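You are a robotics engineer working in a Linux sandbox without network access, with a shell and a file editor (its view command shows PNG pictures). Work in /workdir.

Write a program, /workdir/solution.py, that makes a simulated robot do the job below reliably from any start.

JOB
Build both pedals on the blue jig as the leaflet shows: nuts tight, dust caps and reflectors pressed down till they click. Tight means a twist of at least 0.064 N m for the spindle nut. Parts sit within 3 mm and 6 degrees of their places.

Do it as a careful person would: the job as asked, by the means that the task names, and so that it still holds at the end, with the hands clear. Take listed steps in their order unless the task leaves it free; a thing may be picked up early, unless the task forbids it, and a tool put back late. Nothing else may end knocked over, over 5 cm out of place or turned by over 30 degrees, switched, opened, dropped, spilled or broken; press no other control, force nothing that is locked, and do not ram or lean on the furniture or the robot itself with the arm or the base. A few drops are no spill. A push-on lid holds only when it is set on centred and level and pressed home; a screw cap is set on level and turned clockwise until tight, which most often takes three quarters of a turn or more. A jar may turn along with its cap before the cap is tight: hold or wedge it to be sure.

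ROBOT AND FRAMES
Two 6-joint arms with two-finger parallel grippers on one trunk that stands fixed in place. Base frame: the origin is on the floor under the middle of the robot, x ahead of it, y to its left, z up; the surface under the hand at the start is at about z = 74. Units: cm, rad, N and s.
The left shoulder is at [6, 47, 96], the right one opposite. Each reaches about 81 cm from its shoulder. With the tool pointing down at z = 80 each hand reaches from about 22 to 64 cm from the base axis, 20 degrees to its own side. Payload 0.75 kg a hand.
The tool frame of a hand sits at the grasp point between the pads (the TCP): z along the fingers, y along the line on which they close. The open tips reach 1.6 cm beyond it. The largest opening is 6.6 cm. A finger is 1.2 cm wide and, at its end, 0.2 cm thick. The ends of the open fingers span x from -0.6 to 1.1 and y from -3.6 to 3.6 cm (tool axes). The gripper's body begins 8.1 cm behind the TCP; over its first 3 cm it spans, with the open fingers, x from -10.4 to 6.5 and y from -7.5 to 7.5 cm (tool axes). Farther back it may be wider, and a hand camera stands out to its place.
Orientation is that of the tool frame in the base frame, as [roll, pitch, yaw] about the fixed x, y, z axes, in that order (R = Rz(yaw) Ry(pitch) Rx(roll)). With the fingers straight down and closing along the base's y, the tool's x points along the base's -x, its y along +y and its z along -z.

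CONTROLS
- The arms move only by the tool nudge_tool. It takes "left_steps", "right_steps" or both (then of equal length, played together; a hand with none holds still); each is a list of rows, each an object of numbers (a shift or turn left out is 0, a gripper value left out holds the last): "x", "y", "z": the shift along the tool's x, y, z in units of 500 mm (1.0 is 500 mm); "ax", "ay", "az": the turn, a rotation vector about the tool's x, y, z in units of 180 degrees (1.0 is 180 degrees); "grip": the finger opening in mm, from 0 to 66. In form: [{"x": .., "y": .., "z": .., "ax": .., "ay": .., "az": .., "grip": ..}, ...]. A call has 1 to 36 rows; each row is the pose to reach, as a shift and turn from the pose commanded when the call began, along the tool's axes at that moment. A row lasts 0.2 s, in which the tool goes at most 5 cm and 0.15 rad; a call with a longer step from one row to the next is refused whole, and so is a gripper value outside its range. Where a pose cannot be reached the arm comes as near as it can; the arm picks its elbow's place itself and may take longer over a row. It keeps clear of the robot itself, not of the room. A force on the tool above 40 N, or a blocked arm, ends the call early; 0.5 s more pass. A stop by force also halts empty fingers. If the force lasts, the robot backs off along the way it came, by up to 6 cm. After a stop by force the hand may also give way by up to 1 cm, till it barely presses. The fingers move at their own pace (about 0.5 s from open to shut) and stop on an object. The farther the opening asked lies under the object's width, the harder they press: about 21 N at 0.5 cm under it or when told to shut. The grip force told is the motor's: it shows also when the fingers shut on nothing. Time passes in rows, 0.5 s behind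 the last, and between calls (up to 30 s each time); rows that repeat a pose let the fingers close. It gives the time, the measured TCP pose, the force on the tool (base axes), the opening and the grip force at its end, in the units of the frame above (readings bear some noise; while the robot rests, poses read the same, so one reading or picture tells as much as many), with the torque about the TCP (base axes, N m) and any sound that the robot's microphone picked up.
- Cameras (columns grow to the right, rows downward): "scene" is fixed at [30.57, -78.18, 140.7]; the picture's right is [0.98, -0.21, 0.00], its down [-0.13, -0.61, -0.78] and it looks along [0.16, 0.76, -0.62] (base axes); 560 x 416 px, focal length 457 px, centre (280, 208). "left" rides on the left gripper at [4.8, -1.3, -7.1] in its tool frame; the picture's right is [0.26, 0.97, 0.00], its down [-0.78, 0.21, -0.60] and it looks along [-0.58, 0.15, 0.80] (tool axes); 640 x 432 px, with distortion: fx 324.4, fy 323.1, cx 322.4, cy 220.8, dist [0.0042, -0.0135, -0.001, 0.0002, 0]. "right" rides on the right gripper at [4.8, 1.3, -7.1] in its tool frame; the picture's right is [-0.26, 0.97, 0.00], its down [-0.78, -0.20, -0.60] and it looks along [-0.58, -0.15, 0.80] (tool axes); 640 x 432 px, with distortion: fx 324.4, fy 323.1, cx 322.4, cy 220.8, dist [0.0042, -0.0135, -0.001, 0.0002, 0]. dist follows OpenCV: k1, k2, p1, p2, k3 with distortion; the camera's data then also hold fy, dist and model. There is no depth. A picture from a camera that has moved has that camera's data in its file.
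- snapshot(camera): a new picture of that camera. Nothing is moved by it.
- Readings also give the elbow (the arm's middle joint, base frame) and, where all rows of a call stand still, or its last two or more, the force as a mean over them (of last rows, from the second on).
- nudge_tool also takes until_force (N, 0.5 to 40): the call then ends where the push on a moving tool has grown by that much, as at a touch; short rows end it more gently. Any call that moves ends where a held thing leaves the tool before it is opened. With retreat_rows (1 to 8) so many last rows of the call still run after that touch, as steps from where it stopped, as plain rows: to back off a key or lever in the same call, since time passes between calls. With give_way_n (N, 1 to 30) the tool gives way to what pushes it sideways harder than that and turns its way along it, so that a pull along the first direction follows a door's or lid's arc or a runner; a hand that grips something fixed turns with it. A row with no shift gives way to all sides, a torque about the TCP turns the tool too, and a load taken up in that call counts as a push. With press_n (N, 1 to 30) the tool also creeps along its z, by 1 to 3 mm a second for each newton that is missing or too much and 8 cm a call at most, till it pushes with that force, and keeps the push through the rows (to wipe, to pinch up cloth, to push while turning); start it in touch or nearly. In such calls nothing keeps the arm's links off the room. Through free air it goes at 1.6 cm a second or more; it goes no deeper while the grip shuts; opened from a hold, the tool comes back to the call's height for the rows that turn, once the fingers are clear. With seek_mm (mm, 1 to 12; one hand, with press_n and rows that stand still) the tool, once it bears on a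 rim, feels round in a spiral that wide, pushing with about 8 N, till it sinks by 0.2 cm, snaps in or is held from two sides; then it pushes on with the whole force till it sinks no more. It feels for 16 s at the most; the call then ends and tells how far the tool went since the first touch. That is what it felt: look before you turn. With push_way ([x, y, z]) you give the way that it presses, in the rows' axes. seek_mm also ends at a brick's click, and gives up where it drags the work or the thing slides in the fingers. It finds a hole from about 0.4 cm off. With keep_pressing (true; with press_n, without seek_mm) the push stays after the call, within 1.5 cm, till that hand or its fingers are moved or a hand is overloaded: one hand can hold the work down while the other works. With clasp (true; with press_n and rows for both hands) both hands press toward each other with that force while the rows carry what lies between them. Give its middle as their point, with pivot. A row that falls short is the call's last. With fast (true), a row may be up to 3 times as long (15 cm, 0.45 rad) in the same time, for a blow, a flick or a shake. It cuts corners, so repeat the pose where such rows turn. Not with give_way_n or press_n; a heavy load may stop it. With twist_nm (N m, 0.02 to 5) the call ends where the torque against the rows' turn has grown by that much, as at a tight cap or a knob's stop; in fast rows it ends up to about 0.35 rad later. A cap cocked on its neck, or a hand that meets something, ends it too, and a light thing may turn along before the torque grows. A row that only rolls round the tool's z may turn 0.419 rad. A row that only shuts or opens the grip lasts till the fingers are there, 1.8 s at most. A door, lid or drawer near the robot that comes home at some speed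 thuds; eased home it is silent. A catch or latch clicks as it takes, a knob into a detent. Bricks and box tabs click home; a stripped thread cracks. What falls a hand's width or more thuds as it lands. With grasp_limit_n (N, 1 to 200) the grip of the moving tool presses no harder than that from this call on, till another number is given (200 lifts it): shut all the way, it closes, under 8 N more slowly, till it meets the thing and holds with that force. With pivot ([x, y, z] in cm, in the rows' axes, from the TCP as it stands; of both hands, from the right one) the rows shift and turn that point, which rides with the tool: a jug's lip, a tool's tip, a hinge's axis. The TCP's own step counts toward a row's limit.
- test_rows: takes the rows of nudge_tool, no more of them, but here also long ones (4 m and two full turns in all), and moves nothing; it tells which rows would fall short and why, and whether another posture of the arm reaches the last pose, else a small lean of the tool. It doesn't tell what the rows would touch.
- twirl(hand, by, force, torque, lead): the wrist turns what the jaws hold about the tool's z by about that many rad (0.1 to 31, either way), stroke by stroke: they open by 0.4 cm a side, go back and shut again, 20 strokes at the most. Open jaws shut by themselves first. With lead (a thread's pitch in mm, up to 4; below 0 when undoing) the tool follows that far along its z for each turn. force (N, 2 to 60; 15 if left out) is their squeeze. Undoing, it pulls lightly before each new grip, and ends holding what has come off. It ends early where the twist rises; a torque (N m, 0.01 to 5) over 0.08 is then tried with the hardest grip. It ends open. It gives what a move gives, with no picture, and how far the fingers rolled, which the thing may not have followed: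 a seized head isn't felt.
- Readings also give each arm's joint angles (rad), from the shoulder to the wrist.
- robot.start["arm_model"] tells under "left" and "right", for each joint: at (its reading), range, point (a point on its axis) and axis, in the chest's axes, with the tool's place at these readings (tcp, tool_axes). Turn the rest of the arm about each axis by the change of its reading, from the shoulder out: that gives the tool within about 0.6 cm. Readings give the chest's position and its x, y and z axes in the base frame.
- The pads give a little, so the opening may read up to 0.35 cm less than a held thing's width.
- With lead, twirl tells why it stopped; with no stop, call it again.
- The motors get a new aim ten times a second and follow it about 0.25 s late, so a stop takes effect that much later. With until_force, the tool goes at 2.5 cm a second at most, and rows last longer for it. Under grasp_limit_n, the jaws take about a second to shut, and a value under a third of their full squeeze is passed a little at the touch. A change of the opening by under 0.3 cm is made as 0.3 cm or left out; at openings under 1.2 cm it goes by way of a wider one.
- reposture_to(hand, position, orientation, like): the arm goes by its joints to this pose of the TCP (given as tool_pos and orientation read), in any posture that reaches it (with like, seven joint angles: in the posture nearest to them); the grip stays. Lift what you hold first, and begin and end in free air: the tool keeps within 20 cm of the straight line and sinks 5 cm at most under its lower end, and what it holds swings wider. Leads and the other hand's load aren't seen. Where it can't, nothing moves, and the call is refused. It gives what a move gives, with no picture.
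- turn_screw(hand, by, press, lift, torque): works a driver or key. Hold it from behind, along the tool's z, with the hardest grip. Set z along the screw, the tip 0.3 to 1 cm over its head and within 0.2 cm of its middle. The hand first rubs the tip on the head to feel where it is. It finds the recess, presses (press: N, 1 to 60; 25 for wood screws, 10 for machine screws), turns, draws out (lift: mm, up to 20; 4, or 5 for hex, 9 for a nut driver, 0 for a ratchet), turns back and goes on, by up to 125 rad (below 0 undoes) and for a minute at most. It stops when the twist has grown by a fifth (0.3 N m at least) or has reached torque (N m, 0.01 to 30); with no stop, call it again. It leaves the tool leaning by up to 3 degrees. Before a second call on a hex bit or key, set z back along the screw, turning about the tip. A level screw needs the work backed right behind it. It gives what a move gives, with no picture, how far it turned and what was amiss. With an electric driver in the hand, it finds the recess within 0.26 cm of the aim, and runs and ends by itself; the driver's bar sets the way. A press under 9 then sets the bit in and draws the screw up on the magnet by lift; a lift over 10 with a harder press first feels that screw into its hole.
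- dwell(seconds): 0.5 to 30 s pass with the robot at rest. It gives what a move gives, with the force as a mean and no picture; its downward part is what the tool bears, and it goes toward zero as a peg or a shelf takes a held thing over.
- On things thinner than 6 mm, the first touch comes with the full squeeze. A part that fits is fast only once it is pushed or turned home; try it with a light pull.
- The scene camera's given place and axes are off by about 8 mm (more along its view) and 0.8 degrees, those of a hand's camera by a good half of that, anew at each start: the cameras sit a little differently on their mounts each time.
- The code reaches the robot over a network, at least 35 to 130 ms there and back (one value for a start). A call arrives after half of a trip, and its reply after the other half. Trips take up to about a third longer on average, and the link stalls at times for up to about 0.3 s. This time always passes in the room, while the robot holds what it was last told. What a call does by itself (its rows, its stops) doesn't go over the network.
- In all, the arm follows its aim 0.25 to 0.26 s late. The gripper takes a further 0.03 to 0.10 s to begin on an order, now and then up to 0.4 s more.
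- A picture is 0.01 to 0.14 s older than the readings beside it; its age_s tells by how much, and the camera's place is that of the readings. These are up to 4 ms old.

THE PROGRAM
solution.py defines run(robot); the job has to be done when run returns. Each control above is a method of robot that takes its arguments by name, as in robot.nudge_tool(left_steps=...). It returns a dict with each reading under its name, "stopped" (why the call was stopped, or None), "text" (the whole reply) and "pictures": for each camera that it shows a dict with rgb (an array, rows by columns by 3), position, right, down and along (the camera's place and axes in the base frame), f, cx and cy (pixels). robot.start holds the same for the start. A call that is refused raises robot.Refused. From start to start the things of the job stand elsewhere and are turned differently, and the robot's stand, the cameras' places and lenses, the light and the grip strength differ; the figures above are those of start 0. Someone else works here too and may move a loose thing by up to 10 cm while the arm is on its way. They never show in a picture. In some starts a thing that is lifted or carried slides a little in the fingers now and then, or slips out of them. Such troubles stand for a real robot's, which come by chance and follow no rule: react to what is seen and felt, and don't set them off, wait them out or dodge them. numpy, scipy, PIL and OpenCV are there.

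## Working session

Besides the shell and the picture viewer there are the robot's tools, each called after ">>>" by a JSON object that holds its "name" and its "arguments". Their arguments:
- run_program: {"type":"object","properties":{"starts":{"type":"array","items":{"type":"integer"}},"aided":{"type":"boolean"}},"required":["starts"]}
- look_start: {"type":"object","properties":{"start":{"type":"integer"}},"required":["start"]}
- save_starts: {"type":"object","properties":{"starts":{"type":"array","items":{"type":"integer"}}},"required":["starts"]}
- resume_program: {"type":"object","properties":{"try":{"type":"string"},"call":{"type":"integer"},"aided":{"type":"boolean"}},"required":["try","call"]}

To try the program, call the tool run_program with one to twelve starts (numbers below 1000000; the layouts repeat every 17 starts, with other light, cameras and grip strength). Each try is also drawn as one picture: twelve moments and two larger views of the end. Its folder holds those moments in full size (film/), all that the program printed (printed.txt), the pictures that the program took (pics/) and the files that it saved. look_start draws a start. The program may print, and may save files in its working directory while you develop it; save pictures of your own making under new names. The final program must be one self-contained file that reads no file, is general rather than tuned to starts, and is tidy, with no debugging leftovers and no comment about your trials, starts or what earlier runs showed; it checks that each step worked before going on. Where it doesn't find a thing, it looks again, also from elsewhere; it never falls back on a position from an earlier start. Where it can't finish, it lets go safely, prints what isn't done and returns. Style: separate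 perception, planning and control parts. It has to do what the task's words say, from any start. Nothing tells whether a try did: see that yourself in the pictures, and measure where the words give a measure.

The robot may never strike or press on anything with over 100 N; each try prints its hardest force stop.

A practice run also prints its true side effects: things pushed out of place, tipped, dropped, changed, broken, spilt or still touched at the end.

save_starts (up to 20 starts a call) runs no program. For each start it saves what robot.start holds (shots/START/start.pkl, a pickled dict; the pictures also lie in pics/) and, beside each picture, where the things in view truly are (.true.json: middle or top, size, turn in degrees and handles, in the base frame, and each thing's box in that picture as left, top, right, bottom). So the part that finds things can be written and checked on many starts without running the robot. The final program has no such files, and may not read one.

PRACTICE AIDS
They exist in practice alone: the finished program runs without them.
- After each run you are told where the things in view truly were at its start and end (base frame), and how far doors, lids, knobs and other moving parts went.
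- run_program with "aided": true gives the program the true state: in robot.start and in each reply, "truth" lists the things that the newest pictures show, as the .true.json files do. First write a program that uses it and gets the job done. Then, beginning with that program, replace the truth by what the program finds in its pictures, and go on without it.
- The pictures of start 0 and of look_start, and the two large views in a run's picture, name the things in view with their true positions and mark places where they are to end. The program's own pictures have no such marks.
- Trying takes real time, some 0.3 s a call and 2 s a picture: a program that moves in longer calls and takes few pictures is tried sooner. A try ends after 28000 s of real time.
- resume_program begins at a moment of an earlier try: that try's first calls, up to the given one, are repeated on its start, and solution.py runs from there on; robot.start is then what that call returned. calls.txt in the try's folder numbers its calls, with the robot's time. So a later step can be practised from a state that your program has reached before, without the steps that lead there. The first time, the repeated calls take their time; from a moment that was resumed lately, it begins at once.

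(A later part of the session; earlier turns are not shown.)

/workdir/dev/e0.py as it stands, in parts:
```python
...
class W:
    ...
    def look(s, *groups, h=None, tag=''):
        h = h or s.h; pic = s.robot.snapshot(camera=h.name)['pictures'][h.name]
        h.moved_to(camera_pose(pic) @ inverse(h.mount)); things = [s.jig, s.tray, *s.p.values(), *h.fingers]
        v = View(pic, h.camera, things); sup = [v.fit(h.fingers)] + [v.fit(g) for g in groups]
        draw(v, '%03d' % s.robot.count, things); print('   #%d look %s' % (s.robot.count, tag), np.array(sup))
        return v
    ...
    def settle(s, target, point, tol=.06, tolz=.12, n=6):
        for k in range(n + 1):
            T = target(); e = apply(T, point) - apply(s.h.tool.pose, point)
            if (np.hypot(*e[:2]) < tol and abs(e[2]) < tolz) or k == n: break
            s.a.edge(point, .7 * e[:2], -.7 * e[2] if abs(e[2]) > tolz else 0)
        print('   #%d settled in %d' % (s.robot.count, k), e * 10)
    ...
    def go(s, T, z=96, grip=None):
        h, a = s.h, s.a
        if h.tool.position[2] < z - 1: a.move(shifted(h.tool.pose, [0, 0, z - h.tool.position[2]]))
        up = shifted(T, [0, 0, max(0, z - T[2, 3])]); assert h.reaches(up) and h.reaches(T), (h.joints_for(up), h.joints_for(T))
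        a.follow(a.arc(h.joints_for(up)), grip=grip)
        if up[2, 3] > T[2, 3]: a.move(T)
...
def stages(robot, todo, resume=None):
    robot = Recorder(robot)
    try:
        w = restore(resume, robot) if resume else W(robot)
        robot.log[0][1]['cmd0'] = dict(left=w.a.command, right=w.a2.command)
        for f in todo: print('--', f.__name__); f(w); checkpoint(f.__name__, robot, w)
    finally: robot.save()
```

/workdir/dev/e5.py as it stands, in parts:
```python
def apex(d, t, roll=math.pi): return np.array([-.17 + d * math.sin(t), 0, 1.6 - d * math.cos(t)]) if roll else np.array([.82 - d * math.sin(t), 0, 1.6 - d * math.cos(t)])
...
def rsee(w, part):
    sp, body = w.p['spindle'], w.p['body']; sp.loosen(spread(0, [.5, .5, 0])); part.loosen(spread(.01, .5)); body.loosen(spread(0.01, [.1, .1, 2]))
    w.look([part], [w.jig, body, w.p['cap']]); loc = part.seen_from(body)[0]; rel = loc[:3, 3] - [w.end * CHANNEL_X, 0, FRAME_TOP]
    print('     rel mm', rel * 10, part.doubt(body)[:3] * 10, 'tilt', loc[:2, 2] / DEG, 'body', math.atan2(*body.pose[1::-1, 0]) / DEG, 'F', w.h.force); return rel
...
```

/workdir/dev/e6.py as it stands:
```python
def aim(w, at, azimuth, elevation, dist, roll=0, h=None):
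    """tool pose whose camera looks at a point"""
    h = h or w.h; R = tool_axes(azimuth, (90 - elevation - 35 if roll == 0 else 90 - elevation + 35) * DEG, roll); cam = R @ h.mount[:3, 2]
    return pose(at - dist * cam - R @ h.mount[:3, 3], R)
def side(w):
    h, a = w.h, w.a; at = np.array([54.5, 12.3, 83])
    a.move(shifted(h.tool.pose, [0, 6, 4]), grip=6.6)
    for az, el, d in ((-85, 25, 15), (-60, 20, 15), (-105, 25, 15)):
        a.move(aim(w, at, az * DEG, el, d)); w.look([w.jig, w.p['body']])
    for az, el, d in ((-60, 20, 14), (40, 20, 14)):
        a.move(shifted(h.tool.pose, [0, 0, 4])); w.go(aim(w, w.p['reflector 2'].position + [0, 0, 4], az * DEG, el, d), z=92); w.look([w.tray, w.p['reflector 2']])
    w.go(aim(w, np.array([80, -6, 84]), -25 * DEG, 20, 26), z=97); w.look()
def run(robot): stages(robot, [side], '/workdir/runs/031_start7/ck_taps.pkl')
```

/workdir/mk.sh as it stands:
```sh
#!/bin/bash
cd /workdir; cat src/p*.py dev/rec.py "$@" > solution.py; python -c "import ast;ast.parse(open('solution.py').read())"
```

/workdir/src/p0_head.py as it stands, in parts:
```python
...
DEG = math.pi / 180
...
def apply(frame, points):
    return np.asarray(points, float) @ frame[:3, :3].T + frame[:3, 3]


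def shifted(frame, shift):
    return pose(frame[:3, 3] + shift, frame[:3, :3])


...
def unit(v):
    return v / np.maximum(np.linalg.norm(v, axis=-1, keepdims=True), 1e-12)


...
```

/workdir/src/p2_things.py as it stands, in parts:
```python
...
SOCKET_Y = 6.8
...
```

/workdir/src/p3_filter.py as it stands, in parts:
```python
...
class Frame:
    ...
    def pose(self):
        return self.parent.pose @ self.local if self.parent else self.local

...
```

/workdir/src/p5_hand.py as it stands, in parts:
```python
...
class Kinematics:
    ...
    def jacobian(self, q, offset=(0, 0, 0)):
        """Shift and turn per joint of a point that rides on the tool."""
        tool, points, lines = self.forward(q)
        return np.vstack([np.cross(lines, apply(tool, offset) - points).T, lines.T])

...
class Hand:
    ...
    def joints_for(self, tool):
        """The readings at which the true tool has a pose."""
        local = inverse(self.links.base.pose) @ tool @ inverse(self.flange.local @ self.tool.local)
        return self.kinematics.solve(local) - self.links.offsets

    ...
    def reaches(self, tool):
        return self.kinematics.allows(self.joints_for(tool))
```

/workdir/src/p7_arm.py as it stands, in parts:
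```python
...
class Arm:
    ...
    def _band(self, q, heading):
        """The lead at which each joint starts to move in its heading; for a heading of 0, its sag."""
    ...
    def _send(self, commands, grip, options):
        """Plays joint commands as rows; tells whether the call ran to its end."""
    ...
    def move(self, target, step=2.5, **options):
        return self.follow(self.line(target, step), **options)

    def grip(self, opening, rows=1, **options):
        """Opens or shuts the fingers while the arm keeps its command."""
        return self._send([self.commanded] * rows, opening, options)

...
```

```bash
cd /workdir && cat src/p0_head.py src/p1_shape.py src/p2_things.py src/p3_filter.py
```

```text
"""Builds two platform pedals on the blue jig, in the order of the leaflet.

Perception fits solid models of the things to the edges in the pictures and keeps their poses,
with the errors of arms and cameras, in one Kalman filter. Planning picks grasps that the arms
reach without touching anything else. Control brings the soft arms to those poses.
Lengths are in cm, angles in rad, forces in N.
"""
import itertools
import math

import cv2
import numpy as np
from scipy.spatial import ConvexHull
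from scipy.spatial.transform import Rotation

# ======================================================================================
# Geometry
# ======================================================================================

DEG = math.pi / 180
EX, EY, EZ = np.eye(3)


def turn(vector):
    """The rotation matrix of a rotation vector."""
    return cv2.Rodrigues(np.asarray(vector, float))[0]


def turn_vector(matrix):
    return Rotation.from_matrix(matrix).as_rotvec()


def rx(angle):
    return turn(EX * angle)


def ry(angle):
    return turn(EY * angle)


def rz(angle):
    return turn(EZ * angle)


def pose(position=(0, 0, 0), axes=None):
    result = np.eye(4)
    result[:3, 3] = position
    if axes is not None:
        result[:3, :3] = axes
    return result


def inverse(frame):
    return pose(-frame[:3, :3].T @ frame[:3, 3], frame[:3, :3].T)


def apply(frame, points):
    return np.asarray(points, float) @ frame[:3, :3].T + frame[:3, 3]


def shifted(frame, shift):
    return pose(frame[:3, 3] + shift, frame[:3, :3])


def skew(v):
    return np.array([[0, -v[2], v[1]], [v[2], 0, -v[0]], [-v[1], v[0], 0]])


def unit(v):
    return v / np.maximum(np.linalg.norm(v, axis=-1, keepdims=True), 1e-12)


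def wrap(angle, period=2 * math.pi):
    return (angle + period / 2) % period - period / 2


def angle_between(a, b):
    return math.acos(np.clip(unit(a) @ unit(b), -1, 1))


def twist_about(point, axes=np.eye(3)):
    """Maps a shift of a point and a turn about it, both along axes, to a twist about the origin."""
    return np.block([[axes, skew(point) @ axes], [np.zeros((3, 3)), axes]])


# ======================================================================================
# Perception: solid models
# ======================================================================================

COLOURS = dict(
    table=(135, 148, 158), wood=(205, 160, 105), jig=(35, 85, 150), socket=(10, 30, 70),
    plate=(62, 56, 55), screw=(205, 198, 190), green=(40, 115, 55), bore=(18, 58, 28),
    orange=(215, 120, 25), black=(42, 40, 40), finger=(44, 40, 38), steel=(165, 158, 150),
    white=(212, 200, 182), blue=(55, 80, 150), red=(190, 55, 50), brass=(185, 140, 30),
    nut=(112, 107, 104), shiny=(170, 165, 160))
COLOUR_ID = {name: k for k, name in enumerate(COLOURS)}
CREASED = [COLOUR_ID['green'], COLOUR_ID['jig']]


def colour_features(rgb):
    """Log brightness and two log colour ratios: their steps hardly depend on the light."""
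    mix = np.array([[0.2, 0.2, 0.2], [0.71, -0.71, 0], [0.41, 0.41, -0.82]], np.float32)
    return np.log(np.asarray(rgb, np.float32) + 35) @ mix.T


NOMINAL = colour_features(list(COLOURS.values()))


def box(x, y, z, colour):
    """A solid from its three ranges; a single number stands for a range about zero."""
    ranges = [r if np.ndim(r) else (-r, r) for r in (x, y, z)]
    return np.array(list(itertools.product(*ranges)), float), colour


def cylinder(radius, z, colour, at=(0, 0), sides=24):
    """An upright cylinder, or with two radii a cone."""
    angles = (np.arange(sides) + 0.5) * 2 * math.pi / sides
    rims = [np.column_stack([at[0] + r * np.cos(angles), at[1] + r * np.sin(angles), np.full(sides, h)])
            for r, h in zip(np.broadcast_to(radius, 2), z)]
    return np.vstack(rims), colour


class Shape:
    """A rigid thing made of coloured convex solids. Only the first `outlined` of them give edges.
    In a bored shape the last solid is a hole along z."""

    def __init__(self, solids, outlined=None, bored=False):
        self.bored = bored
        self.points = np.vstack([points for points, _ in solids])
        self.colours = np.array([COLOUR_ID[colour] for _, colour in solids])
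        self.centres = np.array([(p.min(0) + p.max(0)) / 2 for p, _ in solids])
        self.radii = np.array([np.linalg.norm(p - c, axis=1).max() for (p, _), c in zip(solids, self.centres)])
        self.planes, ends, sides, owners, first = [], [], [], [], 0
        for k, (points, _) in enumerate(solids):
            hull = ConvexHull(points)
            self.planes.append(np.unique(hull.equations.round(6), axis=0))
            for f, corner in np.ndindex(hull.neighbors.shape):
                g = hull.neighbors[f, corner]
                normals = hull.equations[[f, g], :3]
                if f < g and normals[0] @ normals[1] < 0.9999 and (outlined is None or k < outlined):
                    ends.append(first + np.delete(hull.simplices[f], corner))
                    sides.append(normals)
                    owners.append(k - (bored and k == len(solids) - 1))
            first += len(points)
        self.ends = np.array(ends, int).reshape(-1, 2)
        self.sides = np.array(sides).reshape(-1, 2, 3)
        self.owners = np.array(owners, int)
        self.sharp = np.sum(self.sides[:, 0] * self.sides[:, 1], axis=1) < 0.7

    def visible_edges(self, eye):
        """The outlines and sharp edges that face the eye."""
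        facing = np.einsum('ijk,ik->ij', self.sides, eye - self.points[self.ends[:, 0]]) > 0
        return np.flatnonzero((facing[:, 0] != facing[:, 1]) | (self.sharp & facing.all(1)))

    def cast(self, eye, rays):
        """Distance, solid and face where each unit ray from the eye first hits."""
        depth, solid, face = np.full(len(rays), np.inf), np.zeros(len(rays), int), np.zeros(len(rays), int)
        offsets = self.centres - eye
        along = rays @ offsets.T
        near = (np.sum(offsets ** 2, axis=1) - along ** 2 < self.radii ** 2) & (along > -self.radii)
        for k in np.flatnonzero(near.any(0)):
            which, planes = np.flatnonzero(near[:, k]), self.planes[k]
            slope = rays[which] @ planes[:, :3].T
            slope[slope == 0] = 1e-12
            reach = -(planes[:, :3] @ eye + planes[:, 3]) / slope
            entries, exits = np.where(slope < 0, reach, -np.inf), np.where(slope > 0, reach, np.inf)
            entry = entries.max(1)
            hit = (entry < exits.min(1)) & (entry > 0) & (entry < depth[which])
            depth[which[hit]], solid[which[hit]], face[which[hit]] = entry[hit], k, entries.argmax(1)[hit]
            if self.bored and k == len(self.planes) - 1:
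                depth[which[hit & (np.abs(planes[exits.argmin(1), 2]) > 0.9)]] = np.inf
        return depth, solid, face

    def distance(self, points, limit=3.0):
        """How far each point lies outside the shape: a lower bound, good up to limit."""
        result = np.full(len(points), limit)
        near = np.linalg.norm(points[:, None] - self.centres, axis=2) < self.radii + limit
        for k in np.flatnonzero(near.any(0)):
            which, planes = near[:, k], self.planes[k]
            outside = (points[which] @ planes[:, :3].T + planes[:, 3]).max(1)
            result[which] = np.minimum(result[which], outside)
        return result


def ring_shape(height, bore, *bands, sides=24):
    """A flat ring whose faces show (radius, colour) bands from the outside in."""
    solids = [cylinder(r, (-0.003 * k, height + 0.003 * k), c, sides=sides) for k, (r, c) in enumerate(bands)]
    return Shape(solids + [cylinder(bore, (-0.012, height + 0.012), 'shiny')], bored=True)


TABLE = 74.0
TRAY_HEIGHT = 1.4
JIG_TOP = 3.1
SOCKET_Y = 6.8
PEG_HEIGHT = 0.9
SPINDLE_LENGTH = 12.6
BODY_HEIGHT = 8.8
FRAME_TOP = 8.31
CHANNEL_X = 4.3
REFLECTOR_LENGTH = 6.2
CAP_HEIGHT = 2.0
FINGER_TIP = 1.6

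# Where the left tray holds its parts, from the middle of its row of rings; the right one mirrors it.
TRAY_PLACES = {'spindle': (15.2, -8.7, 0), 'seal': (0, -8.7, PEG_HEIGHT), 'inner bearing': (0, -2.9, PEG_HEIGHT),
               'outer bearing': (0, 2.9, PEG_HEIGHT), 'washer': (0, 8.7, PEG_HEIGHT), 'nut': (7.2, -8.7, PEG_HEIGHT),
               'reflector 1': (7.2, 3.1, 0), 'reflector 2': (7.2, 8.9, 0)}


def tray_shape(side):
    solids = [box((-3.47, 19.42), (-12.34 * side, 12.56 * side), (-TRAY_HEIGHT, 0), 'wood'),
              cylinder(1.7, (0, 0.37), 'white', (15.26, 4.32 * side)),
              cylinder(0.5, (0, 2.4), 'white', (15.26, 4.32 * side), 8)]
    for name, (x, y, z) in TRAY_PLACES.items():
        y *= side
        if z:
            solids.append(cylinder(0.6, (0, z - 0.01), 'steel', (x, y), 8))
        else:
            half_x, half_y, top = (1.3, 1.4, 1.5) if name == 'spindle' else (1.1, 0.7, 1.4)
            solids.append(box((x - half_x, x + half_x), (y - half_y, y + half_y), (0, top), 'wood'))
    return Shape(solids, outlined=2)


def jig_shape():
    solids = [box(3.59, 10.81, (0, 0.5), 'plate'), box(1.83, 9.2, (0.5, JIG_TOP), 'jig')]
    for end in (-1, 1):
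        solids.append(box(0.77, (end * SOCKET_Y - 0.89, end * SOCKET_Y + 0.89), (1, JIG_TOP + 0.003), 'socket'))
        solids += [cylinder(0.44, (0.1, 0.56), 'screw', (x, end * 10.01), 12) for x in (-2.81, 2.81)]
    return Shape(solids)


def body_shape():
    """The pedal body, with its barrel along z and its channels at the ends of x."""
    solids = [cylinder(1.28, (0, 1.55), 'green'), cylinder((1.28, 0.91), (1.55, 2.6), 'green'),
              cylinder(0.91, (2.6, 6.4), 'green'), cylinder((0.91, 1.03), (6.4, 7.25), 'green'),
              cylinder(1.03, (7.25, BODY_HEIGHT), 'green'), cylinder(0.87, (8.3, BODY_HEIGHT + 0.003), 'bore')]
    for end in (-1, 1):
        for x, y, z in (((1.03, 4), 0.99, (7.48, FRAME_TOP)), ((1.03, 4), 0.99, (0.69, 1.47)),
                        ((0.9, 3.5), 0.28, (4.11, 4.87)), ((3.45, 4), 0.99, (1.47, 7.48)),
                        ((4, 4.75), 0.75, (1.45, 2)), ((4, 4.75), (0.75, 0.99), (1.45, FRAME_TOP)),
                        ((4, 4.75), (-0.75, -0.99), (1.45, FRAME_TOP)), ((4.6, 4.75), (0.56, 0.75), (2, FRAME_TOP)),
                        ((4.6, 4.75), (-0.56, -0.75), (2, FRAME_TOP))):
            solids.append(box(end * np.array(x), y, z, 'green'))
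    return Shape(solids)


def finger_shape(side):
    """One finger in the tool's axes, with the gap shut; its wedge gives edges and its root only hides."""
    wedge = [(x, y, FINGER_TIP) for x in (-0.17, 0.82) for y in (0, 0.18)]
    wedge += [(-1.79, 0.44, -3), (-1.79, 2.18, -3), (1.32, 0.44, -3), (1.74, 2.18, -3)]
    root = [(-1.6, 0.42, -2.4), (1.6, 0.42, -2.4), (-1.6, 2.0, -2.4), (1.7, 2.1, -2.4), (2.6, 0.5, -3.2),
            (2.7, 2.9, -3.2), (0, 3.4, -4), (2.7, 0.8, -8), (2.7, 3.6, -8), (-3.4, 0.8, -8), (-3.4, 3.6, -8)]
    return Shape([(np.array(points) * [1, side, 1], 'finger') for points in (wedge, root)], outlined=1)


SHAPES = {
    'spindle': Shape([cylinder(0.69, (0, 1.2), 'shiny'), box(0.7, 0.8, (1.2, 2.05), 'nut'), cylinder(1.05, (2.05, 2.35), 'shiny'),
                      cylinder(0.59, (2.35, 3.3), 'shiny'), cylinder((0.59, 0.36), (3.3, 10), 'shiny'),
                      cylinder(0.36, (10, 11.4), 'shiny'), cylinder(0.36, (11.4, SPINDLE_LENGTH), 'steel')]),
    'seal': ring_shape(0.3, 0.6, (1.08, 'black')),
    'inner bearing': ring_shape(0.5, 0.6, (1.07, 'steel'), (0.93, 'blue'), (0.73, 'steel')),
    'outer bearing': ring_shape(0.5, 0.39, (0.81, 'steel'), (0.67, 'red'), (0.52, 'steel')),
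    'washer': ring_shape(0.2, 0.4, (0.8, 'brass')),
    'nut': ring_shape(0.6, 0.43, (0.74, 'nut'), sides=6),
    'cap': Shape([cylinder((1.26, 1.21), (0, CAP_HEIGHT), 'black')]),
    'reflector': Shape([box(0.21, 0.64, (0, 5.6), 'orange'), box(0.22, 0.66, (5.6, REFLECTOR_LENGTH), 'black')]),
    'body': body_shape()}


# ======================================================================================
# Perception: the filter of poses
# ======================================================================================

class Belief:
    """The joint covariance of all uncertain poses and errors; each member owns some of its rows."""

    def __init__(self):
        self.cov = np.zeros((0, 0))
        self.members = []

    def add(self, member, sigmas):
        first = len(self.cov)
        self.cov = np.pad(self.cov, (0, len(sigmas)))
        rows = slice(first, len(self.cov))
        self.cov[rows, rows] = np.diag(np.square(sigmas))
        self.members.append(member)
        return rows

    def zero(self):
        return np.zeros(len(self.cov))

    def commit(self, delta, information):
        for member in self.members:
            member.correct(delta[member.rows])
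        cov = np.linalg.solve(np.eye(len(delta)) + self.cov @ information, self.cov)
        self.cov = (cov + cov.T) / 2

    def observe(self, rows, errors, sigmas):
        """Takes in measurements: rows times the change of the belief should be errors."""
        rows = np.atleast_2d(rows) / np.reshape(sigmas, (-1, 1))
        gain = np.linalg.solve(rows @ self.cov @ rows.T + np.eye(len(rows)), np.atleast_1d(errors) / sigmas)
        self.commit(self.cov @ rows.T @ gain, rows.T @ rows)


def spread(shift, angle):
    """Six standard deviations from a shift and a turn in degrees, each one number or three."""
    return np.concatenate([np.broadcast_to(shift, 3), np.broadcast_to(angle, 3) * DEG])


class Frame:
    """An uncertain pose in a parent frame, or in the base frame."""

    def __init__(self, belief, parent, local, sigmas):
        self.belief, self.parent, self.local = belief, parent, local
        self.rows = belief.add(self, sigmas)

    def corrected(self, delta):
        return pose(self.local[:3, 3] + delta[:3], turn(delta[3:]) @ self.local[:3, :3])

    def correct(self, delta):
        self.local = self.corrected(delta)

    def placed(self, delta):
        """The pose in the base frame under a change of the belief, and its twist per row."""
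        above, jacobian = self.parent.placed(delta) if self.parent else (np.eye(4), np.zeros((6, len(delta))))
        result = above @ self.corrected(delta[self.rows])
        jacobian[:, self.rows] += twist_about(result[:3, 3], above[:3, :3])
        return result, jacobian

    @property
    def pose(self):
        return self.parent.pose @ self.local if self.parent else self.local

    @property
    def position(self):
        return self.pose[:3, 3]

    @property
    def axis(self):
        return self.pose[:3, 2]

    def seen_from(self, other):
        """The pose in another frame, and its shift and turn there per row of the belief."""
        (own, jacobian), (above, carried) = self.placed(self.belief.zero()), other.placed(self.belief.zero())
        return inverse(above) @ own, np.linalg.solve(twist_about(own[:3, 3], above[:3, :3]), jacobian - carried)

    def doubt(self, other):
        """The standard deviations of the pose in another frame."""
        rows = self.seen_from(other)[1]
        return np.sqrt(np.maximum(np.sum(rows @ self.belief.cov * rows, axis=1), 0))

    def loosen(self, sigmas, axes=None):
        """Adds doubt along the parent's axes, or along other axes of the base frame."""
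        above = self.parent.pose[:3, :3] if self.parent else np.eye(3)
        change = np.kron(np.eye(2), np.eye(3) if axes is None else above.T @ axes)
        self.belief.cov[self.rows, self.rows] += change @ np.diag(np.square(sigmas)) @ change.T

    def reset(self, parent, local, sigmas, axes=None):
        """Forgets what was known and starts from a new pose."""
        self.parent, self.local = parent, local
        self.belief.cov[self.rows] = 0
        self.belief.cov[:, self.rows] = 0
        self.loosen(sigmas, axes)

    def attach(self, parent):
        """Keeps the pose and what is known of it, but moves with another parent from now on."""
        zero, cov = self.belief.zero(), self.belief.cov
        own, jacobian = self.placed(zero)
        above, carried = parent.placed(zero) if parent else (np.eye(4), 0)
        change = np.eye(len(zero))
        change[self.rows] = np.linalg.solve(twist_about(own[:3, 3], above[:3, :3]), jacobian - carried)
        self.belief.cov = change @ cov @ change.T
        self.parent, self.local = parent, inverse(above) @ own


class Thing(Frame):
    """A frame with a shape that the cameras can see."""

    def __init__(self, belief, name, shape, parent, local, sigmas):
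        super().__init__(belief, parent, local, sigmas)
        self.name, self.shape = name, shape
```

```bash
cd /workdir && cat src/p4_view.py; cat dev/e1.py dev/e3.py dev/e4.py
```

```text
# ======================================================================================
# Perception: fitting the models to a picture
# ======================================================================================

class Outline:
    """Points along the edges that a thing should show, with the colour step expected across each."""

    def __init__(self, thing, points, normals, steps, creases):
        self.thing, self.points, self.normals, self.steps, self.creases = thing, points, normals, steps, creases
        self.targets = self.strengths = self.residuals = np.zeros(len(points))

    def support(self):
        """The share of the outline that the picture bears out."""
        weights = np.where(self.creases, 0.3, 1.0)
        found = np.minimum(2 * self.strengths, 1) * (np.abs(self.residuals) < 1.5)
        return float(weights @ found / (weights.sum() + 3))


class View:
    """One picture, the frame of the camera that took it and the things that may show in it."""

    def __init__(self, picture, camera, things):
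        self.rgb, self.camera, self.things, self.belief = picture['rgb'], camera, things, camera.belief
        self.focal = np.array([picture['f'], picture.get('fy', picture['f'])])
        self.centre = np.array([picture['cx'], picture['cy']])
        self.dist = np.array(picture.get('dist', np.zeros(5)), float)
        self.size = np.array(self.rgb.shape[1::-1])
        self.features = colour_features(self.rgb)
        self.slopes = {}

    def _distort(self, flat):
        k1, k2, p1, p2, k3 = self.dist
        x, y = flat[..., 0], flat[..., 1]
        r2 = np.minimum(x * x + y * y, 2.5)
        tangent = np.stack([2 * p1 * x * y + p2 * (r2 + 2 * x * x), p1 * (r2 + 2 * y * y) + 2 * p2 * x * y], -1)
        return flat * (1 + r2 * (k1 + r2 * (k2 + r2 * k3)))[..., None] + tangent

    def project(self, local):
        """Pixels of points given in the camera's frame."""
        return self._distort(local[..., :2] / np.maximum(local[..., 2:], 0.5)) * self.focal + self.centre

    def rays(self, pixels):
        """Unit rays in the camera's frame through pixels."""
        seen = flat = (pixels - self.centre) / self.focal
        for _ in range(2):
            flat = flat + seen - self._distort(flat)
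        return unit(np.concatenate([flat, np.ones_like(flat[..., :1])], -1))

    def pixels(self, points):
        """Pixels of points given in the base frame."""
        return self.project(apply(inverse(self.camera.pose), points))

    def inside(self, pixels, margin=3):
        return np.all((pixels > margin) & (pixels < self.size - 1 - margin), axis=-1)

    def on_level(self, pixels, height):
        """Where the rays through pixels meet a level plane."""
        camera = self.camera.pose
        rays = self.rays(np.asarray(pixels, float)) @ camera[:3, :3].T
        return camera[:3, 3] + rays * ((height - camera[2, 3]) / np.minimum(rays[..., 2:], -1e-3))

    def cast(self, pixels, delta):
        """Depth, thing (-1 for none), solid, face and colour that the models show at pixels."""
        rays, camera = self.rays(pixels), self.camera.placed(delta)[0]
        depth, hits = np.full(len(rays), np.inf), np.full((4, len(rays)), -1)
        hits[3] = COLOUR_ID['table']
        for k, thing in enumerate(self.things):
            eye = inverse(thing.placed(delta)[0]) @ camera
            reach, solid, face = thing.shape.cast(eye[:3, 3], rays @ eye[:3, :3].T)
            nearer = reach < depth
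            depth[nearer] = reach[nearer]
            hits[:, nearer] = np.stack([np.full(len(rays), k), solid, face, thing.shape.colours[solid]])[:, nearer]
        return (depth, *hits)

    def _edge_points(self, thing, camera, delta, spacing):
        """Evenly spaced points on a thing's edges within the picture, with their solids and normals."""
        shape, local = thing.shape, inverse(camera) @ thing.placed(delta)[0]
        edges = shape.visible_edges(inverse(local)[:3, 3])
        ends = shape.points[shape.ends[edges]]
        lengths = np.linalg.norm(np.diff(self.project(apply(local, ends)), axis=1)[:, 0], axis=1).clip(1e-6, 900)
        total = np.concatenate([[0], np.cumsum(lengths)])
        marks = np.arange(spacing / 2, total[-1], spacing)
        edge = np.searchsorted(total, marks) - 1
        share = ((marks - total[edge]) / lengths[edge])[:, None]
        points = ends[edge, 0] * (1 - share) + ends[edge, 1] * share
        seen = apply(local, points)
        pixels = self.project(seen)
        tangents = unit(self.project(apply(local, points + 0.01 * unit(ends[edge, 1] - ends[edge, 0]))) - pixels)
        keep = self.inside(pixels) & (seen[:, 2] > 2)
        return [a[keep] for a in (points, pixels, tangents[:, ::-1] * [1, -1], np.linalg.norm(seen, axis=1),
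                                  shape.owners[edges[edge]])]

    def outlines(self, things, delta, spacing=3.0):
        """The outlines of things as the camera should see them, without their hidden stretches."""
        camera = self.camera.placed(delta)[0]
        parts = [self._edge_points(thing, camera, delta, spacing) for thing in things]
        points, pixels, normals, depths, solids = map(np.concatenate, zip(*parts))
        owners = np.repeat([self.things.index(thing) for thing in things], [len(part[0]) for part in parts])
        probes = pixels + np.array([-0.5, 0.5, -1.6, 1.6])[:, None, None] * normals
        reach, thing, solid, face, colour = (a.reshape(4, -1) for a in self.cast(probes.reshape(-1, 2), delta))
        own = ((thing == owners) & (solid == solids) & (np.abs(reach - depths) < 0.03 * depths))[:2]
        covered = (reach[:2] < depths - 0.03 * depths).any(0)
        crease = colour[2] == colour[3]
        broken = (np.abs(np.minimum(reach[0], 999) - np.minimum(reach[1], 999)) > 0.3) | (own.all(0) & (face[0] != face[1]))
        usable = own.any(0) & ~covered & (colour[:2] == colour[2:]).all(0)
        usable &= ~crease | (broken & np.isin(colour[2], CREASED))
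        crease |= (colour[2:] == COLOUR_ID['shiny']).any(0)
        outward = np.where(own[0], 1.0, -1.0)[:, None]
        steps = np.where(crease[:, None], [0.2, 0, 0], (NOMINAL[colour[3]] - NOMINAL[colour[2]]) * outward)
        chosen = [(one, usable & (owners == self.things.index(one))) for one in things]
        return [Outline(one, points[k], (normals * outward)[k], steps[k], crease[k]) for one, k in chosen if k.sum() >= 5]

    def _slopes(self, scale):
        """Colour steps to the right and downward, blurred to a scale."""
        if scale not in self.slopes:
            blurred = cv2.GaussianBlur(self.features, (0, 0), scale) * (2.5 * math.hypot(scale, 1.2) / 8)
            self.slopes[scale] = [cv2.Sobel(blurred, -1, 1, 0), cv2.Sobel(blurred, -1, 0, 1)]
        return self.slopes[scale]

    def _response(self, outline, pixels, scale):
        """How well the colour steps at pixels (points by trials by 2) match those of the outline."""
        where = np.ascontiguousarray(pixels, np.float32)
        right, down = (cv2.remap(s, where, None, cv2.INTER_LINEAR) for s in self._slopes(scale))
        normals, size = outline.normals[:, None, None].astype(np.float32), np.linalg.norm(outline.steps, axis=1)[:, None]
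        across = right * normals[..., 0] + down * normals[..., 1]
        along = np.einsum('ijk,ik->ij', across, (outline.steps / size).astype(np.float32))
        along = np.where(outline.creases[:, None], np.linalg.norm(across, axis=2), np.maximum(along, 0))
        purity = along ** 2 / (np.sum(right ** 2 + down ** 2, axis=2) + 4e-4)
        return along, np.minimum(along / (0.6 * size), 1) * purity

    def _motion(self, outline, delta):
        """The outline's pixels, their change with a twist of the thing, and that twist per row."""
        (camera, carried), (place, jacobian) = self.camera.placed(delta), outline.thing.placed(delta)
        points = apply(place, outline.points)
        x, y, z = (local := apply(inverse(camera), points)).T
        slope = np.array([[1 / z, 0 * z, -x / z ** 2], [0 * z, 1 / z, -y / z ** 2]]).transpose(2, 0, 1)
        slope = slope * self.focal[:, None] @ camera[:3, :3].T
        return self.project(local), np.concatenate([slope, np.cross(points[:, None], slope)], 2), jacobian - carried

    def _match(self, outline, delta, reach):
        """Looks along each normal for the nearest edge of the right colours."""
        pixels = self._motion(outline, delta)[0]
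        offsets = np.arange(-reach - 1, reach + 1.1, 0.5)
        along, score = self._response(outline, pixels[:, None] + offsets[:, None] * outline.normals[:, None], 0.8)
        peaks = (along[:, 2:-2] >= along[:, 1:-3]) & (along[:, 2:-2] > along[:, 3:-1])
        best = np.argmax(score[:, 2:-2] * peaks * np.exp(-(offsets[2:-2] / reach) ** 2), axis=1) + 2
        rows = np.arange(len(best))
        before, peak, after = (along[rows, best + k] for k in (-2, 0, 2))
        fine = np.clip((before - after) / np.minimum(2 * (before - 2 * peak + after), -1e-6), -0.5, 0.5)
        outline.targets = np.sum(pixels * outline.normals, axis=1) + offsets[best] + fine
        outline.strengths = score[rows, best] * peaks[rows, best - 2]

    def _step(self, outlines, delta, tolerance):
        """One robust Gauss-Newton step; each outline may lie a little in- or outside its true edge."""
        information, pull = np.zeros_like(self.belief.cov), np.zeros_like(delta)
        for outline in outlines:
            pixels, motion, twist = self._motion(outline, delta)
            outline.residuals = outline.targets - np.sum(pixels * outline.normals, axis=1)
            weights = outline.strengths * np.where(outline.creases, 0.4, 1) / (1 + (outline.residuals / tolerance) ** 2) ** 2
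            weights = weights / (0.6 ** 2 * (1 + weights.sum() / 40))
            rows = np.column_stack([np.einsum('ij,ijk->ik', outline.normals, motion), outline.residuals, np.ones(len(weights))])
            sums = rows.T @ (rows * weights[:, None])
            sums = sums[:7, :7] - np.outer(sums[:7, 7], sums[7, :7]) / (sums[7, 7] + 1 / 0.4 ** 2)
            information += twist.T @ sums[:6, :6] @ twist
            pull += twist.T @ sums[:6, 6]
        cov = self.belief.cov
        return np.linalg.solve(np.eye(len(delta)) + cov @ information, cov @ (pull + information @ delta)), information

    def _search(self, outlines, rng):
        """Tries many poses that the belief allows, from coarse to fine, and returns the best."""
        zero = self.belief.zero()
        values, vectors = np.linalg.eigh(self.belief.cov)
        root = vectors * np.sqrt(np.maximum(values, 0))
        every = max(1, sum(len(o.points) for o in outlines) // 200)
        few = [Outline(o.thing, *(a[::every] for a in (o.points, o.normals, o.steps, o.creases))) for o in outlines]
        starts, motions = zip(*[(p, m @ (t @ root)) for p, m, t in (self._motion(o, zero) for o in few)])
        stacked = np.concatenate(motions).reshape(-1, len(zero))
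        _, sizes, modes = np.linalg.svd(stacked / math.sqrt(len(stacked) / 2), full_matrices=False)
        modes, sizes = modes[:7], sizes[:7]
        best, width = np.zeros((1, len(sizes))), 1.4 * sizes[0]
        while width > 1.5:
            scale = float(2 ** np.clip(round(math.log2(width / 4)), 0, 3))
            trials = best[rng.integers(len(best), size=700)]
            trials[1:] += rng.normal(size=(699, len(sizes))) * np.minimum(width / np.maximum(sizes, 1e-6), 1.2)
            score = -0.003 * np.sum(trials ** 2, axis=1) * sum(len(o.points) for o in few)
            for outline, start, motion in zip(few, starts, motions):
                pixels = start[:, None] + (motion @ modes.T @ trials.T).transpose(0, 2, 1)
                score += np.where(outline.creases, 0.3, 1) @ self._response(outline, pixels, scale)[1]
            best, width = trials[np.argsort(-score)[:8]], width / 2.2
        return root @ modes.T @ best[0]

    def match(self, things, seed=0):
        """The change of the belief that fits things best, its information and the fitted outlines."""
        delta, information = self.belief.zero(), np.zeros_like(self.belief.cov)
        outlines = self.outlines(things, delta) if things else []
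        if outlines:
            delta = self._search(outlines, np.random.default_rng(seed))
            for passes in (((7, 4.0), (5, 2.5)), ((4, 1.8), (3, 1.3), (2, 1.0))):
                outlines = self.outlines(things, delta)
                for reach, tolerance in passes:
                    for outline in outlines:
                        self._match(outline, delta, reach)
                    for _ in range(2):
                        delta, information = self._step(outlines, delta, tolerance)
        return delta, information, outlines

    def fit(self, things, least=0.45):
        """Fits things together and, if the picture bears them out, takes the fit into the belief."""
        delta, information, self.fitted = self.match(things)
        counts = [len(outline.points) for outline in self.fitted]
        support = np.dot(counts, [outline.support() for outline in self.fitted]) / max(sum(counts), 1)
        if support >= least:
            self.belief.commit(delta, information)
        return support


def survey(w):
    h, a = w.h, w.a; c = apply(w.tray.pose, [7, 0, 0])
    T = pose([c[0] - 5, c[1], 98], tool_axes(w.az(c), 33 * DEG)); w.go(T, grip=3.0)
    g = [w.tray] + [w.p[n] for n in TRAY_PLACES]
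    w.look(g, [w.p['body']], [w.p['cap']])
    c = np.array([52, 8, 94]); a.move(pose(c, tool_axes(w.az(c), 33 * DEG))); w.look([w.jig], g, [w.p['cap']])
    c = np.array([54, 6, 84]); a.move(pose(c, tool_axes(w.az(c), 33 * DEG))); w.look([w.jig])
    c = np.array([50, 12, 86]); w.go(pose(c, tool_axes(w.az(c, 0), 20 * DEG, 0))); w.look([w.jig], g)
    print(w.jig.position, w.tray.position, h.links.offsets / DEG)
def spindle(w):
    h, a, part = w.h, w.a, w.p['spindle']
    w.pick(part, np.array([0, 0, 4.2]), np.array([.2, 0, .6]), tool_axes(w.az(part.position, -5), 35 * DEG, 0), 3.0, [[w.tray, part, w.p['nut']]], up=2)
    a.move(shifted(h.tool.pose, [0, 0, 3.5]), step=.6); w.look([part, w.tray]); w.truth('pedal spindle'); print(part.pose[:3, 2:].T)
    tgt = lambda z: w.upright(part, apply(w.jig.pose, [0, SOCKET_Y, z]), 0)
    a.move(tgt(JIG_TOP + 2)); w.look([part, w.jig]); a.move(tgt(JIG_TOP + .7), step=.7); w.look([part, w.jig])
    foot = lambda: apply(part.local, [0, 0, 0])
    w.settle(lambda: tgt(JIG_TOP + .3), foot()); w.look([part, w.jig]); w.settle(lambda: tgt(JIG_TOP + .3), foot()); w.truth('pedal spindle'); print(part.pose[:3, 2:].T)
def spindle_in(w):
    h, a, part = w.h, w.a, w.p['spindle']
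    tgt = lambda z: w.upright(part, apply(w.jig.pose, [0, SOCKET_Y, z]), 0)
    for z in (2.8, 2.4, 2, 1.6, 1.2, .8, .4):
        a.move(tgt(z), step=.2, free=False); print(z, part.seen_from(w.jig)[0][:3, 3], h.force)
    w.look([w.jig]); w.truth('pedal spindle')
    a.move(tgt(1.05), step=.3); part.attach(w.jig); a.grip(3); w.truth('pedal spindle')
    part.reset(w.jig, pose([0, SOCKET_Y, 1.05]), spread([.05, .05, .2], [1.5, 1.5, 3])); w.look([w.jig, part]); print(part.local[:3, 2:].T)
    a.move(h.tool.pose @ pose([0, 0, -5])); w.look([w.jig, part]); print(part.local[:3, 2:].T)
def run(robot): stages(robot, [survey, spindle, spindle_in])
def see(w, part, tag='', rock=1):
    sp, body = w.p['spindle'], w.p['body']
    sp.loosen(spread(0, [rock, rock, 0])); part.loosen(spread(.01, 1)); body.loosen(spread(0.01, [.2, .2, 2]))
    w.look([part], [w.jig, sp, body], tag=tag); loc = part.seen_from(sp)[0]; rel = loc[:3, 3] - [0, 0, 12.6]
    print('     rel mm', rel * 10, 'tilt', loc[:2, 2] / DEG, 'sp', sp.local[:2, 2] / DEG, 'F', w.h.force); return rel
def hop(w, part, deep=.55, n=10):
    h, a, sp = w.h, w.a, w.p['spindle']; tip = apply(sp.local, [0, 0, 12.6]); R = h.tool.pose[:3, :3]; c = lambda: apply(part.local, [0, 0, 0]); bias = np.zeros(3)
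    for k in range(n):
        tgt = lambda z: pose(apply(w.jig.pose, tip) + bias + [0, 0, z] - R @ c(), R)
        a.move(tgt(.4), step=.6, rest=0); a.move(tgt(-deep), step=.3, free=False, rest=0); rel = see(w, part)
        if rel[2] < -.2 and np.hypot(*rel[:2]) < .2: return tgt
        bias[:2] -= (.7 if k == 0 else .4) * rel[:2]
def fetch(w, name, short, mid, az=None):
    h, a, part, sp, body = w.h, w.a, w.p[name], w.p['spindle'], w.p['body']; G = np.array([.12, 0, 1.2])
    w.pick(part, np.array([0, 0, mid]), G, tool_axes(w.az(part.position, 40) if az is None else az, 33 * DEG), 3.0, [[w.tray] + [w.p[n] for n in ('washer', 'outer bearing', 'nut') if w.p[n].parent is w.tray]], 200, up=2)
    a.move(shifted(h.tool.pose, [0, 0, 2.5]), step=.6); w.look([part]); w.truth(short); print(part.pose[:3, 2:].T)
    R = tool_axes(w.az(sp.position, 20), 33 * DEG); c = lambda: apply(part.local, [0, 0, 0])
    tgt = lambda z: pose(apply(sp.pose, [0, 0, z]) - R @ c(), R)
    w.go(shifted(tgt(15), [2, 0, 0]), z=93); see(w, part); a.move(tgt(13.3), step=.5); see(w, part)
def drop(w, name, short, seat):
    h, a, part, sp, body = w.h, w.a, w.p[name], w.p['spindle'], w.p['body']
    tgt = hop(w, part); a.move(tgt(-.9), step=.2, free=False); see(w, part); w.truth(short)
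    a.grip(2.4); w.truth(short); part.reset(sp, pose([0, 0, seat]), spread([.03, .03, .3], 2)); see(w, part); print(part.local[:3, 2:].T)
    a.move(shifted(h.tool.pose, [0, 0, 2.5])); see(w, part); w.truth(short); w.truth('pedal body')
def outer_on(w):
    w.a.grip(0, 2, grasp_limit_n=200); see(w, w.p['outer bearing']); drop(w, 'outer bearing', 'outer', 11)
def washer(w): fetch(w, 'washer', 'washer', .1)
def washer_on(w): drop(w, 'washer', 'washer', 11.5)
def nut(w):
    yaw = math.atan2(*w.tray.pose[1::-1, 0]); az = w.az(w.p['nut'].position, 30); fetch(w, 'nut', 'nut', .35, az + wrap(yaw - az, 60 * DEG))
def run(robot): stages(robot, [outer_on, washer, washer_on, nut], '/workdir/runs/021_start7/ck_outer.pkl')
def stroke(w, c, by, down=0, step=6, **kw):
    h, a = w.h, w.a; T0 = h.tool.pose; n = max(1, round(abs(by) / step))
    path = [h.joints_for(shifted(pose(c, rz(by * DEG * k / n)) @ pose(-c) @ T0, [0, 0, -down])) for k in range(1, n + 1)]
    assert all(h.kinematics.allows(q) for q in path), path[-1]
    a.follow(path, free=False, **kw); r = a.reply
    print('   stroke', by, 'F', h.force, 'T', r['left_torque'], 'Tz tool %.3f' % (np.array(r['left_torque']) @ h.tool.pose[:3, 2]), 'lag', (a.commanded - h.joints) * 1e3, 'gap', h.gap)
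def nut_on(w):
    h, a, part, sp, body = w.h, w.a, w.p['nut'], w.p['spindle'], w.p['body']
    w.p['outer bearing'].reset(sp, pose([0, 0, 10.98]), spread(.02, .5))
    part.loosen(spread(.1, 1)); see(w, part)
    tip = apply(sp.local, [0, 0, 12.6]); R = h.tool.pose[:3, :3]; c = lambda: apply(part.local, [0, 0, 0]); bias = np.zeros(3)
    for k in range(10):
        tgt = lambda z: pose(apply(w.jig.pose, tip) + bias + [0, 0, z] - R @ c(), R)
        a.move(tgt(.35), step=.6, rest=0)
        for deep in (.6, .85, 1.1):
            a.move(tgt(-deep), step=.3, free=False, rest=0); print('   dip', part.position - apply(w.jig.pose, tip), h.force)
            if h.force[2] > 3.5: break
        rel = see(w, part); w.truth('nut')
        if np.hypot(*rel[:2]) < .07: break
        bias[:2] -= (.7 if k == 0 else .4) * rel[:2]
    a.move(tgt(-.2), free=False); a.grip(2.4); w.truth('nut'); part.attach(sp); see(w, part)
def nut_turn(w):
    h, a, part, sp, body = w.h, w.a, w.p['nut'], w.p['spindle'], w.p['body']; G = np.array([.3, 0, 1.2])
    for k in range(14):
        c = apply(w.jig.pose, [0, SOCKET_Y, 0]); z = [t for t in w.robot.snapshot(camera='left')['truth'] if 'nut' in t['name'] and t['centre'][1] > 0][0]; print(k, z['centre'], z['yaw'], z['foot_top_z'])
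        R = tool_axes(w.az(c, 58), 38 * DEG); T = pose([c[0], c[1], z['centre'][2] + .05] - R @ G, R)
        if k == 0: a.move(shifted(h.tool.pose, [0, 0, .5]))
        a.move(T, step=2); w.settle(lambda: T, G, .12, .12, 3); a.grip(0, 1, grasp_limit_n=10); stroke(w, c, -48); a.grip(2.4)
def run(robot): stages(robot, [nut_on, nut_turn], '/workdir/runs/024_start7/ck_nut.pkl')
def nut_truth(w): 
    z = [t for t in w.robot.snapshot(camera='left')['truth'] if 'nut' in t['name'] and t['centre'][1] > 0][0]; return z
def one_stroke(w, z, force, by=-48, d=.2):
    h, a = w.h, w.a; t = 38 * DEG; G = np.array([-.17 + d * math.sin(t), 0, 1.6 - d * math.cos(t)]); c = apply(w.jig.pose, [0, SOCKET_Y, 0])
    R = tool_axes(w.az(c, 58), t); T = pose([c[0], c[1], z] - R @ G, R)
    a.move(T, step=2); w.settle(lambda: T, G, .15, .12, 3); a.grip(0, 1, grasp_limit_n=force); stroke(w, c, by); a.grip(2.2)
def nut_down(w):
    for k in range(40):
        z = nut_truth(w); print(k, z['centre'], z['yaw'], z['foot_top_z'])
        if z['centre'][2] < 87.25: break
        one_stroke(w, z['centre'][2] + .05, 10)
def nut_tight(w):
    for k, f in enumerate([4] * 9 + [6, 6, 10, 10, 15, 15, 22, 22, 200, 200]):
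        z = nut_truth(w); print(k, f, z['centre'], z['yaw'], z['foot_top_z']); w.truth('pedal spindle')
        one_stroke(w, z['centre'][2] + .08, f)
def run(robot): stages(robot, [nut_down, nut_tight], '/workdir/runs/026_start7/ck_nut_turn.pkl')
```

```bash
cd /workdir && cat > dev/e7.py <<'E'
def taps2(w):
    tr = lambda n='reflector': [print('   truth', t['name'], t['centre'], t['yaw'], t['tilt'], t['foot_top_z']) for t in w.robot.snapshot(camera='left')['truth'] if (n in t['name'] or 'body' in t['name']) and 6 < t['centre'][1] < 15]
    h, a = w.h, w.a; t = 42 * DEG; part = w.p['reflector 1']; top = lambda: apply(part.pose, [0, 0, 6.2])
    pt = apex(0, t, 0); R = h.tool.pose[:3, :3]; tgt = lambda z: pose(top() + [0, 0, z] - R @ pt, R)
    a.move(shifted(h.tool.pose, [0, 0, max(0, top()[2] + 1.2 - apply(h.tool.pose, pt)[2])]), grip=0); a.move(tgt(1)); a.move(tgt(.5), step=.4); w.settle(lambda: tgt(.5), pt, .08, .3); tr()
    q = h.joints_for(tgt(0)); J = a.kinematics.jacobian(q, pt); K = np.array([60.0, 260.0, 285.0, 77.0, 120.0, 10.0])
    anchor = top(); way = unit(apply(w.jig.pose, [0, SOCKET_Y, 1.2]) - anchor); tau = way @ J[:3]; base = q + a._band(q, np.sign(tau))
    for fs in ([0, 0, 2, 4, 6, 8, 10, 12, 12, 12, 12], [15, 18, 21, 24, 24, 24], [27, 30, 30], [34, 34], [45, 55, 55]):
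        ok = a._send([base + tau * f / 100 / K for f in fs], None, {}); print(fs[-1], ok, h.force, (apply(h.tool.pose, pt) - anchor) * 10, a.reply.get('heard')); tr()
        if not ok: break
    a.move(tgt(1.5)); tr(); rsee(w, part)
    G = apex(0, t, 0); tg = lambda z: pose(top() + [0, 0, z] - R @ G, R)
    a.grip(1.6); a.move(tg(.2), step=.4); a.move(tg(-.25), step=.3); w.settle(lambda: tg(-.25), G, .1, .06); a.grip(0, 2, grasp_limit_n=200); print('gap', h.gap); tr()
    for z in (.3, .6, 1): a.move(tg(z), step=.2, free=False); print(z, h.force, h.gap); tr()
    a.move(tg(-.2), step=.2, free=False); a.grip(2); tr(); a.move(shifted(h.tool.pose, [0, 0, 6]), grip=6.6)
    for at, az, el, d in (([78, -4, 82], -30, 20, 24), ([78, -4, 82], -35, 20, 28), ([78, -4, 82], -35, 20, 32)):
        T = aim(w, np.array(at, float), az * DEG, el, d)
        if h.reaches(T): w.go(T, z=97); w.look(); break
def run(robot): stages(robot, [taps2], '/workdir/runs/029_start7/ck_reflector_in.pkl')
E
./mk.sh dev/e0.py dev/e3.py dev/e5.py dev/e6.py dev/e7.py
```

```text
(no output)
```

>>> {"name": "resume_program", "arguments": {"try": "029_start7", "call": 846, "aided": true}}

```text
start 7: the program crashed; ended at 1038 s after 41 calls; force stops 1, the hardest at 44 N; side effects: none; picture: runs/033_start7/film.png
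truly, at the start (base frame, cm): pedal spindle middle [63.8, 16.9, 81.7], turned -97.0 degrees; dust seal middle [48.7, 18.7, 76.4], turned -97.0 degrees; inner bearing middle [49.4, 24.5, 76.5], turned -97.0 degrees; pedal body middle [50.5, 46.3, 78.4], turned -74.0 degrees; outer bearing middle [50.1, 30.3, 76.5], turned -97.0 degrees; spindle washer middle [50.8, 36.0, 76.4], turned -97.0 degrees; pedal spindle middle [65.9, -14.3, 81.7], turned -91.0 degrees; dust seal middle [50.7, -14.1, 76.4], turned -91.0 degrees; inner bearing middle [50.6, -19.9, 76.5], turned -91.0 degrees; pedal body middle [55.3, -40.2, 78.4], turned 56.0 degrees; outer bearing middle [50.5, -25.7, 76.5], turned -91.0 degrees; spindle washer middle [50.5, -31.5, 76.4], turned -91.0 degrees; spindle nut middle [55.9, 17.9, 76.6], turned -97.0 degrees; dust cap middle [40.9, 16.4, 75.0], turned -35.0 degrees; pedal reflector middle [57.3, 29.6, 78.5], turned -97.0 degrees; pedal reflector middle [58.0, 35.4, 78.5], turned -97.0 degrees
truly, at the end (base frame, cm): pedal body middle [54.0, 7.7, 82.2], turned -95.0 degrees; pedal spindle middle [65.9, -14.3, 81.7], turned -91.0 degrees; dust seal middle [50.7, -14.1, 76.4], turned -91.0 degrees; inner bearing middle [50.6, -19.9, 76.5], turned -91.0 degrees; pedal body middle [55.3, -40.2, 78.4], turned 56.0 degrees; outer bearing middle [50.5, -25.7, 76.5], turned -91.0 degrees; spindle washer middle [50.5, -31.5, 76.4], turned -91.0 degrees; dust cap middle [54.0, 7.7, 87.4], turned -62.0 degrees; pedal reflector middle [54.4, 12.0, 83.3], turned -95.0 degrees; pedal reflector middle [58.1, 35.1, 78.5], turned -97.0 degrees; spindle nut middle [57.9, -14.2, 76.6], turned -91.0 degrees; dust cap middle [61.4, 5.1, 75.0], turned -65.0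 degrees; pedal reflector middle [57.7, -26.0, 78.5], turned -91.0 degrees; pedal reflector middle [57.7, -31.8, 78.5], turned -91.0 degrees; pedal parts board middle [57.8, 26.3, 76.2], turned -97.0 degrees; pedal parts board middle [58.6, -23.0, 76.2], turned -91.0 degrees
STOP stopped in row 2 (left hand): the force on the tool passed its limit at 44 N (the readings are from after the stop); the commanded pose is now the measured one
55 False [ 1.8 -1.2 -0.5] [ 0.76  1.66 -2.43] None
   truth pedal body [54.1, 7.8, 82.2] -95.0 1 [77.8, 86.7]
   truth pedal reflector [54.5, 12.1, 83.3] -95.0 1 [80.2, 86.4]
   truth pedal body [54.0, 7.8, 83.3] -94.0 1 [78.7, 87.8]
   truth pedal reflector [54.3, 12.0, 84.5] -94.0 1 [81.4, 87.6]
   #865 look  [0.71 0.11 0.27]
     rel mm [  0.02   0.02 -58.12] [0.48 0.52 0.6 ] tilt [0.1  0.12] body -93.46095575846722 F [ 0.8 -0.3 -4.5]
   #874 settled in 6 [-1.44  1.   -0.41]
gap 0.35
   truth pedal body [54.0, 7.7, 82.2] -94.0 1 [77.8, 86.7]
   truth pedal reflector [54.4, 12.0, 83.3] -94.0 0 [80.2, 86.4]
0.3 [ 0.4 -0.8 -5.1] 0.35
   truth pedal body [53.9, 7.8, 82.3] -93.0 1 [77.9, 86.8]
   truth pedal reflector [54.1, 12.1, 83.5] -93.0 1 [80.4, 86.6]
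0.6 [ 1.2 -1.1 -4.9] 0.35
   truth pedal body [53.9, 7.8, 82.6] -92.0 1 [78.1, 87.1]
   truth pedal reflector [54.0, 12.1, 83.8] -92.0 1 [80.7, 86.9]
1 [ 2.  -2.8 -4. ] 0.35
   truth pedal body [54.0, 7.8, 83.0] -92.0 1 [78.5, 87.6]
   truth pedal reflector [54.1, 12.1, 84.3] -92.0 1 [81.1, 87.4]
   truth pedal body [54.2, 7.6, 82.3] -94.0 1 [77.8, 86.7]
   truth pedal reflector [54.5, 11.9, 83.4] -94.0 1 [80.3, 86.5]
Traceback (most recent call last):
  File "solution.py", line 1147, in run
    def run(robot): stages(robot, [taps2], '/workdir/runs/029_start7/ck_reflector_in.pkl')
                    ~~~~~~^^^^^^^^^^^^^^^^^^^^^^^^^^^^^^^^^^^^^^^^^^^^^^^^^^^^^^^^^^^^^^^^
  File "solution.py", line 986, in stages
    for f in todo: print('--', f.__name__); f(w); checkpoint(f.__name__, robot, w)
                                            ~^^^
  File "solution.py", line 1146, in taps2
    if h.reaches(T): w.go(T, z=97); w.look(); break
                     ~~~~^^^^^^^^^
  File "solution.py", line 973, in go
    up = shifted(T, [0, 0, max(0, z - T[2, 3])]); assert h.reaches(up) and h.reaches(T), (h.joints_for(up), h.joints_for(T))
                                                         ^^^^^^^^^^^^^^^^^^^^^^^^^^^^^^
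AssertionError: (array([ 0.66,  1.09,  0.2 , -0.03,  1.27,  0.01]), array([ 0.66,  1.08,  0.51, -0.03,  0.98,  0.02]))
```

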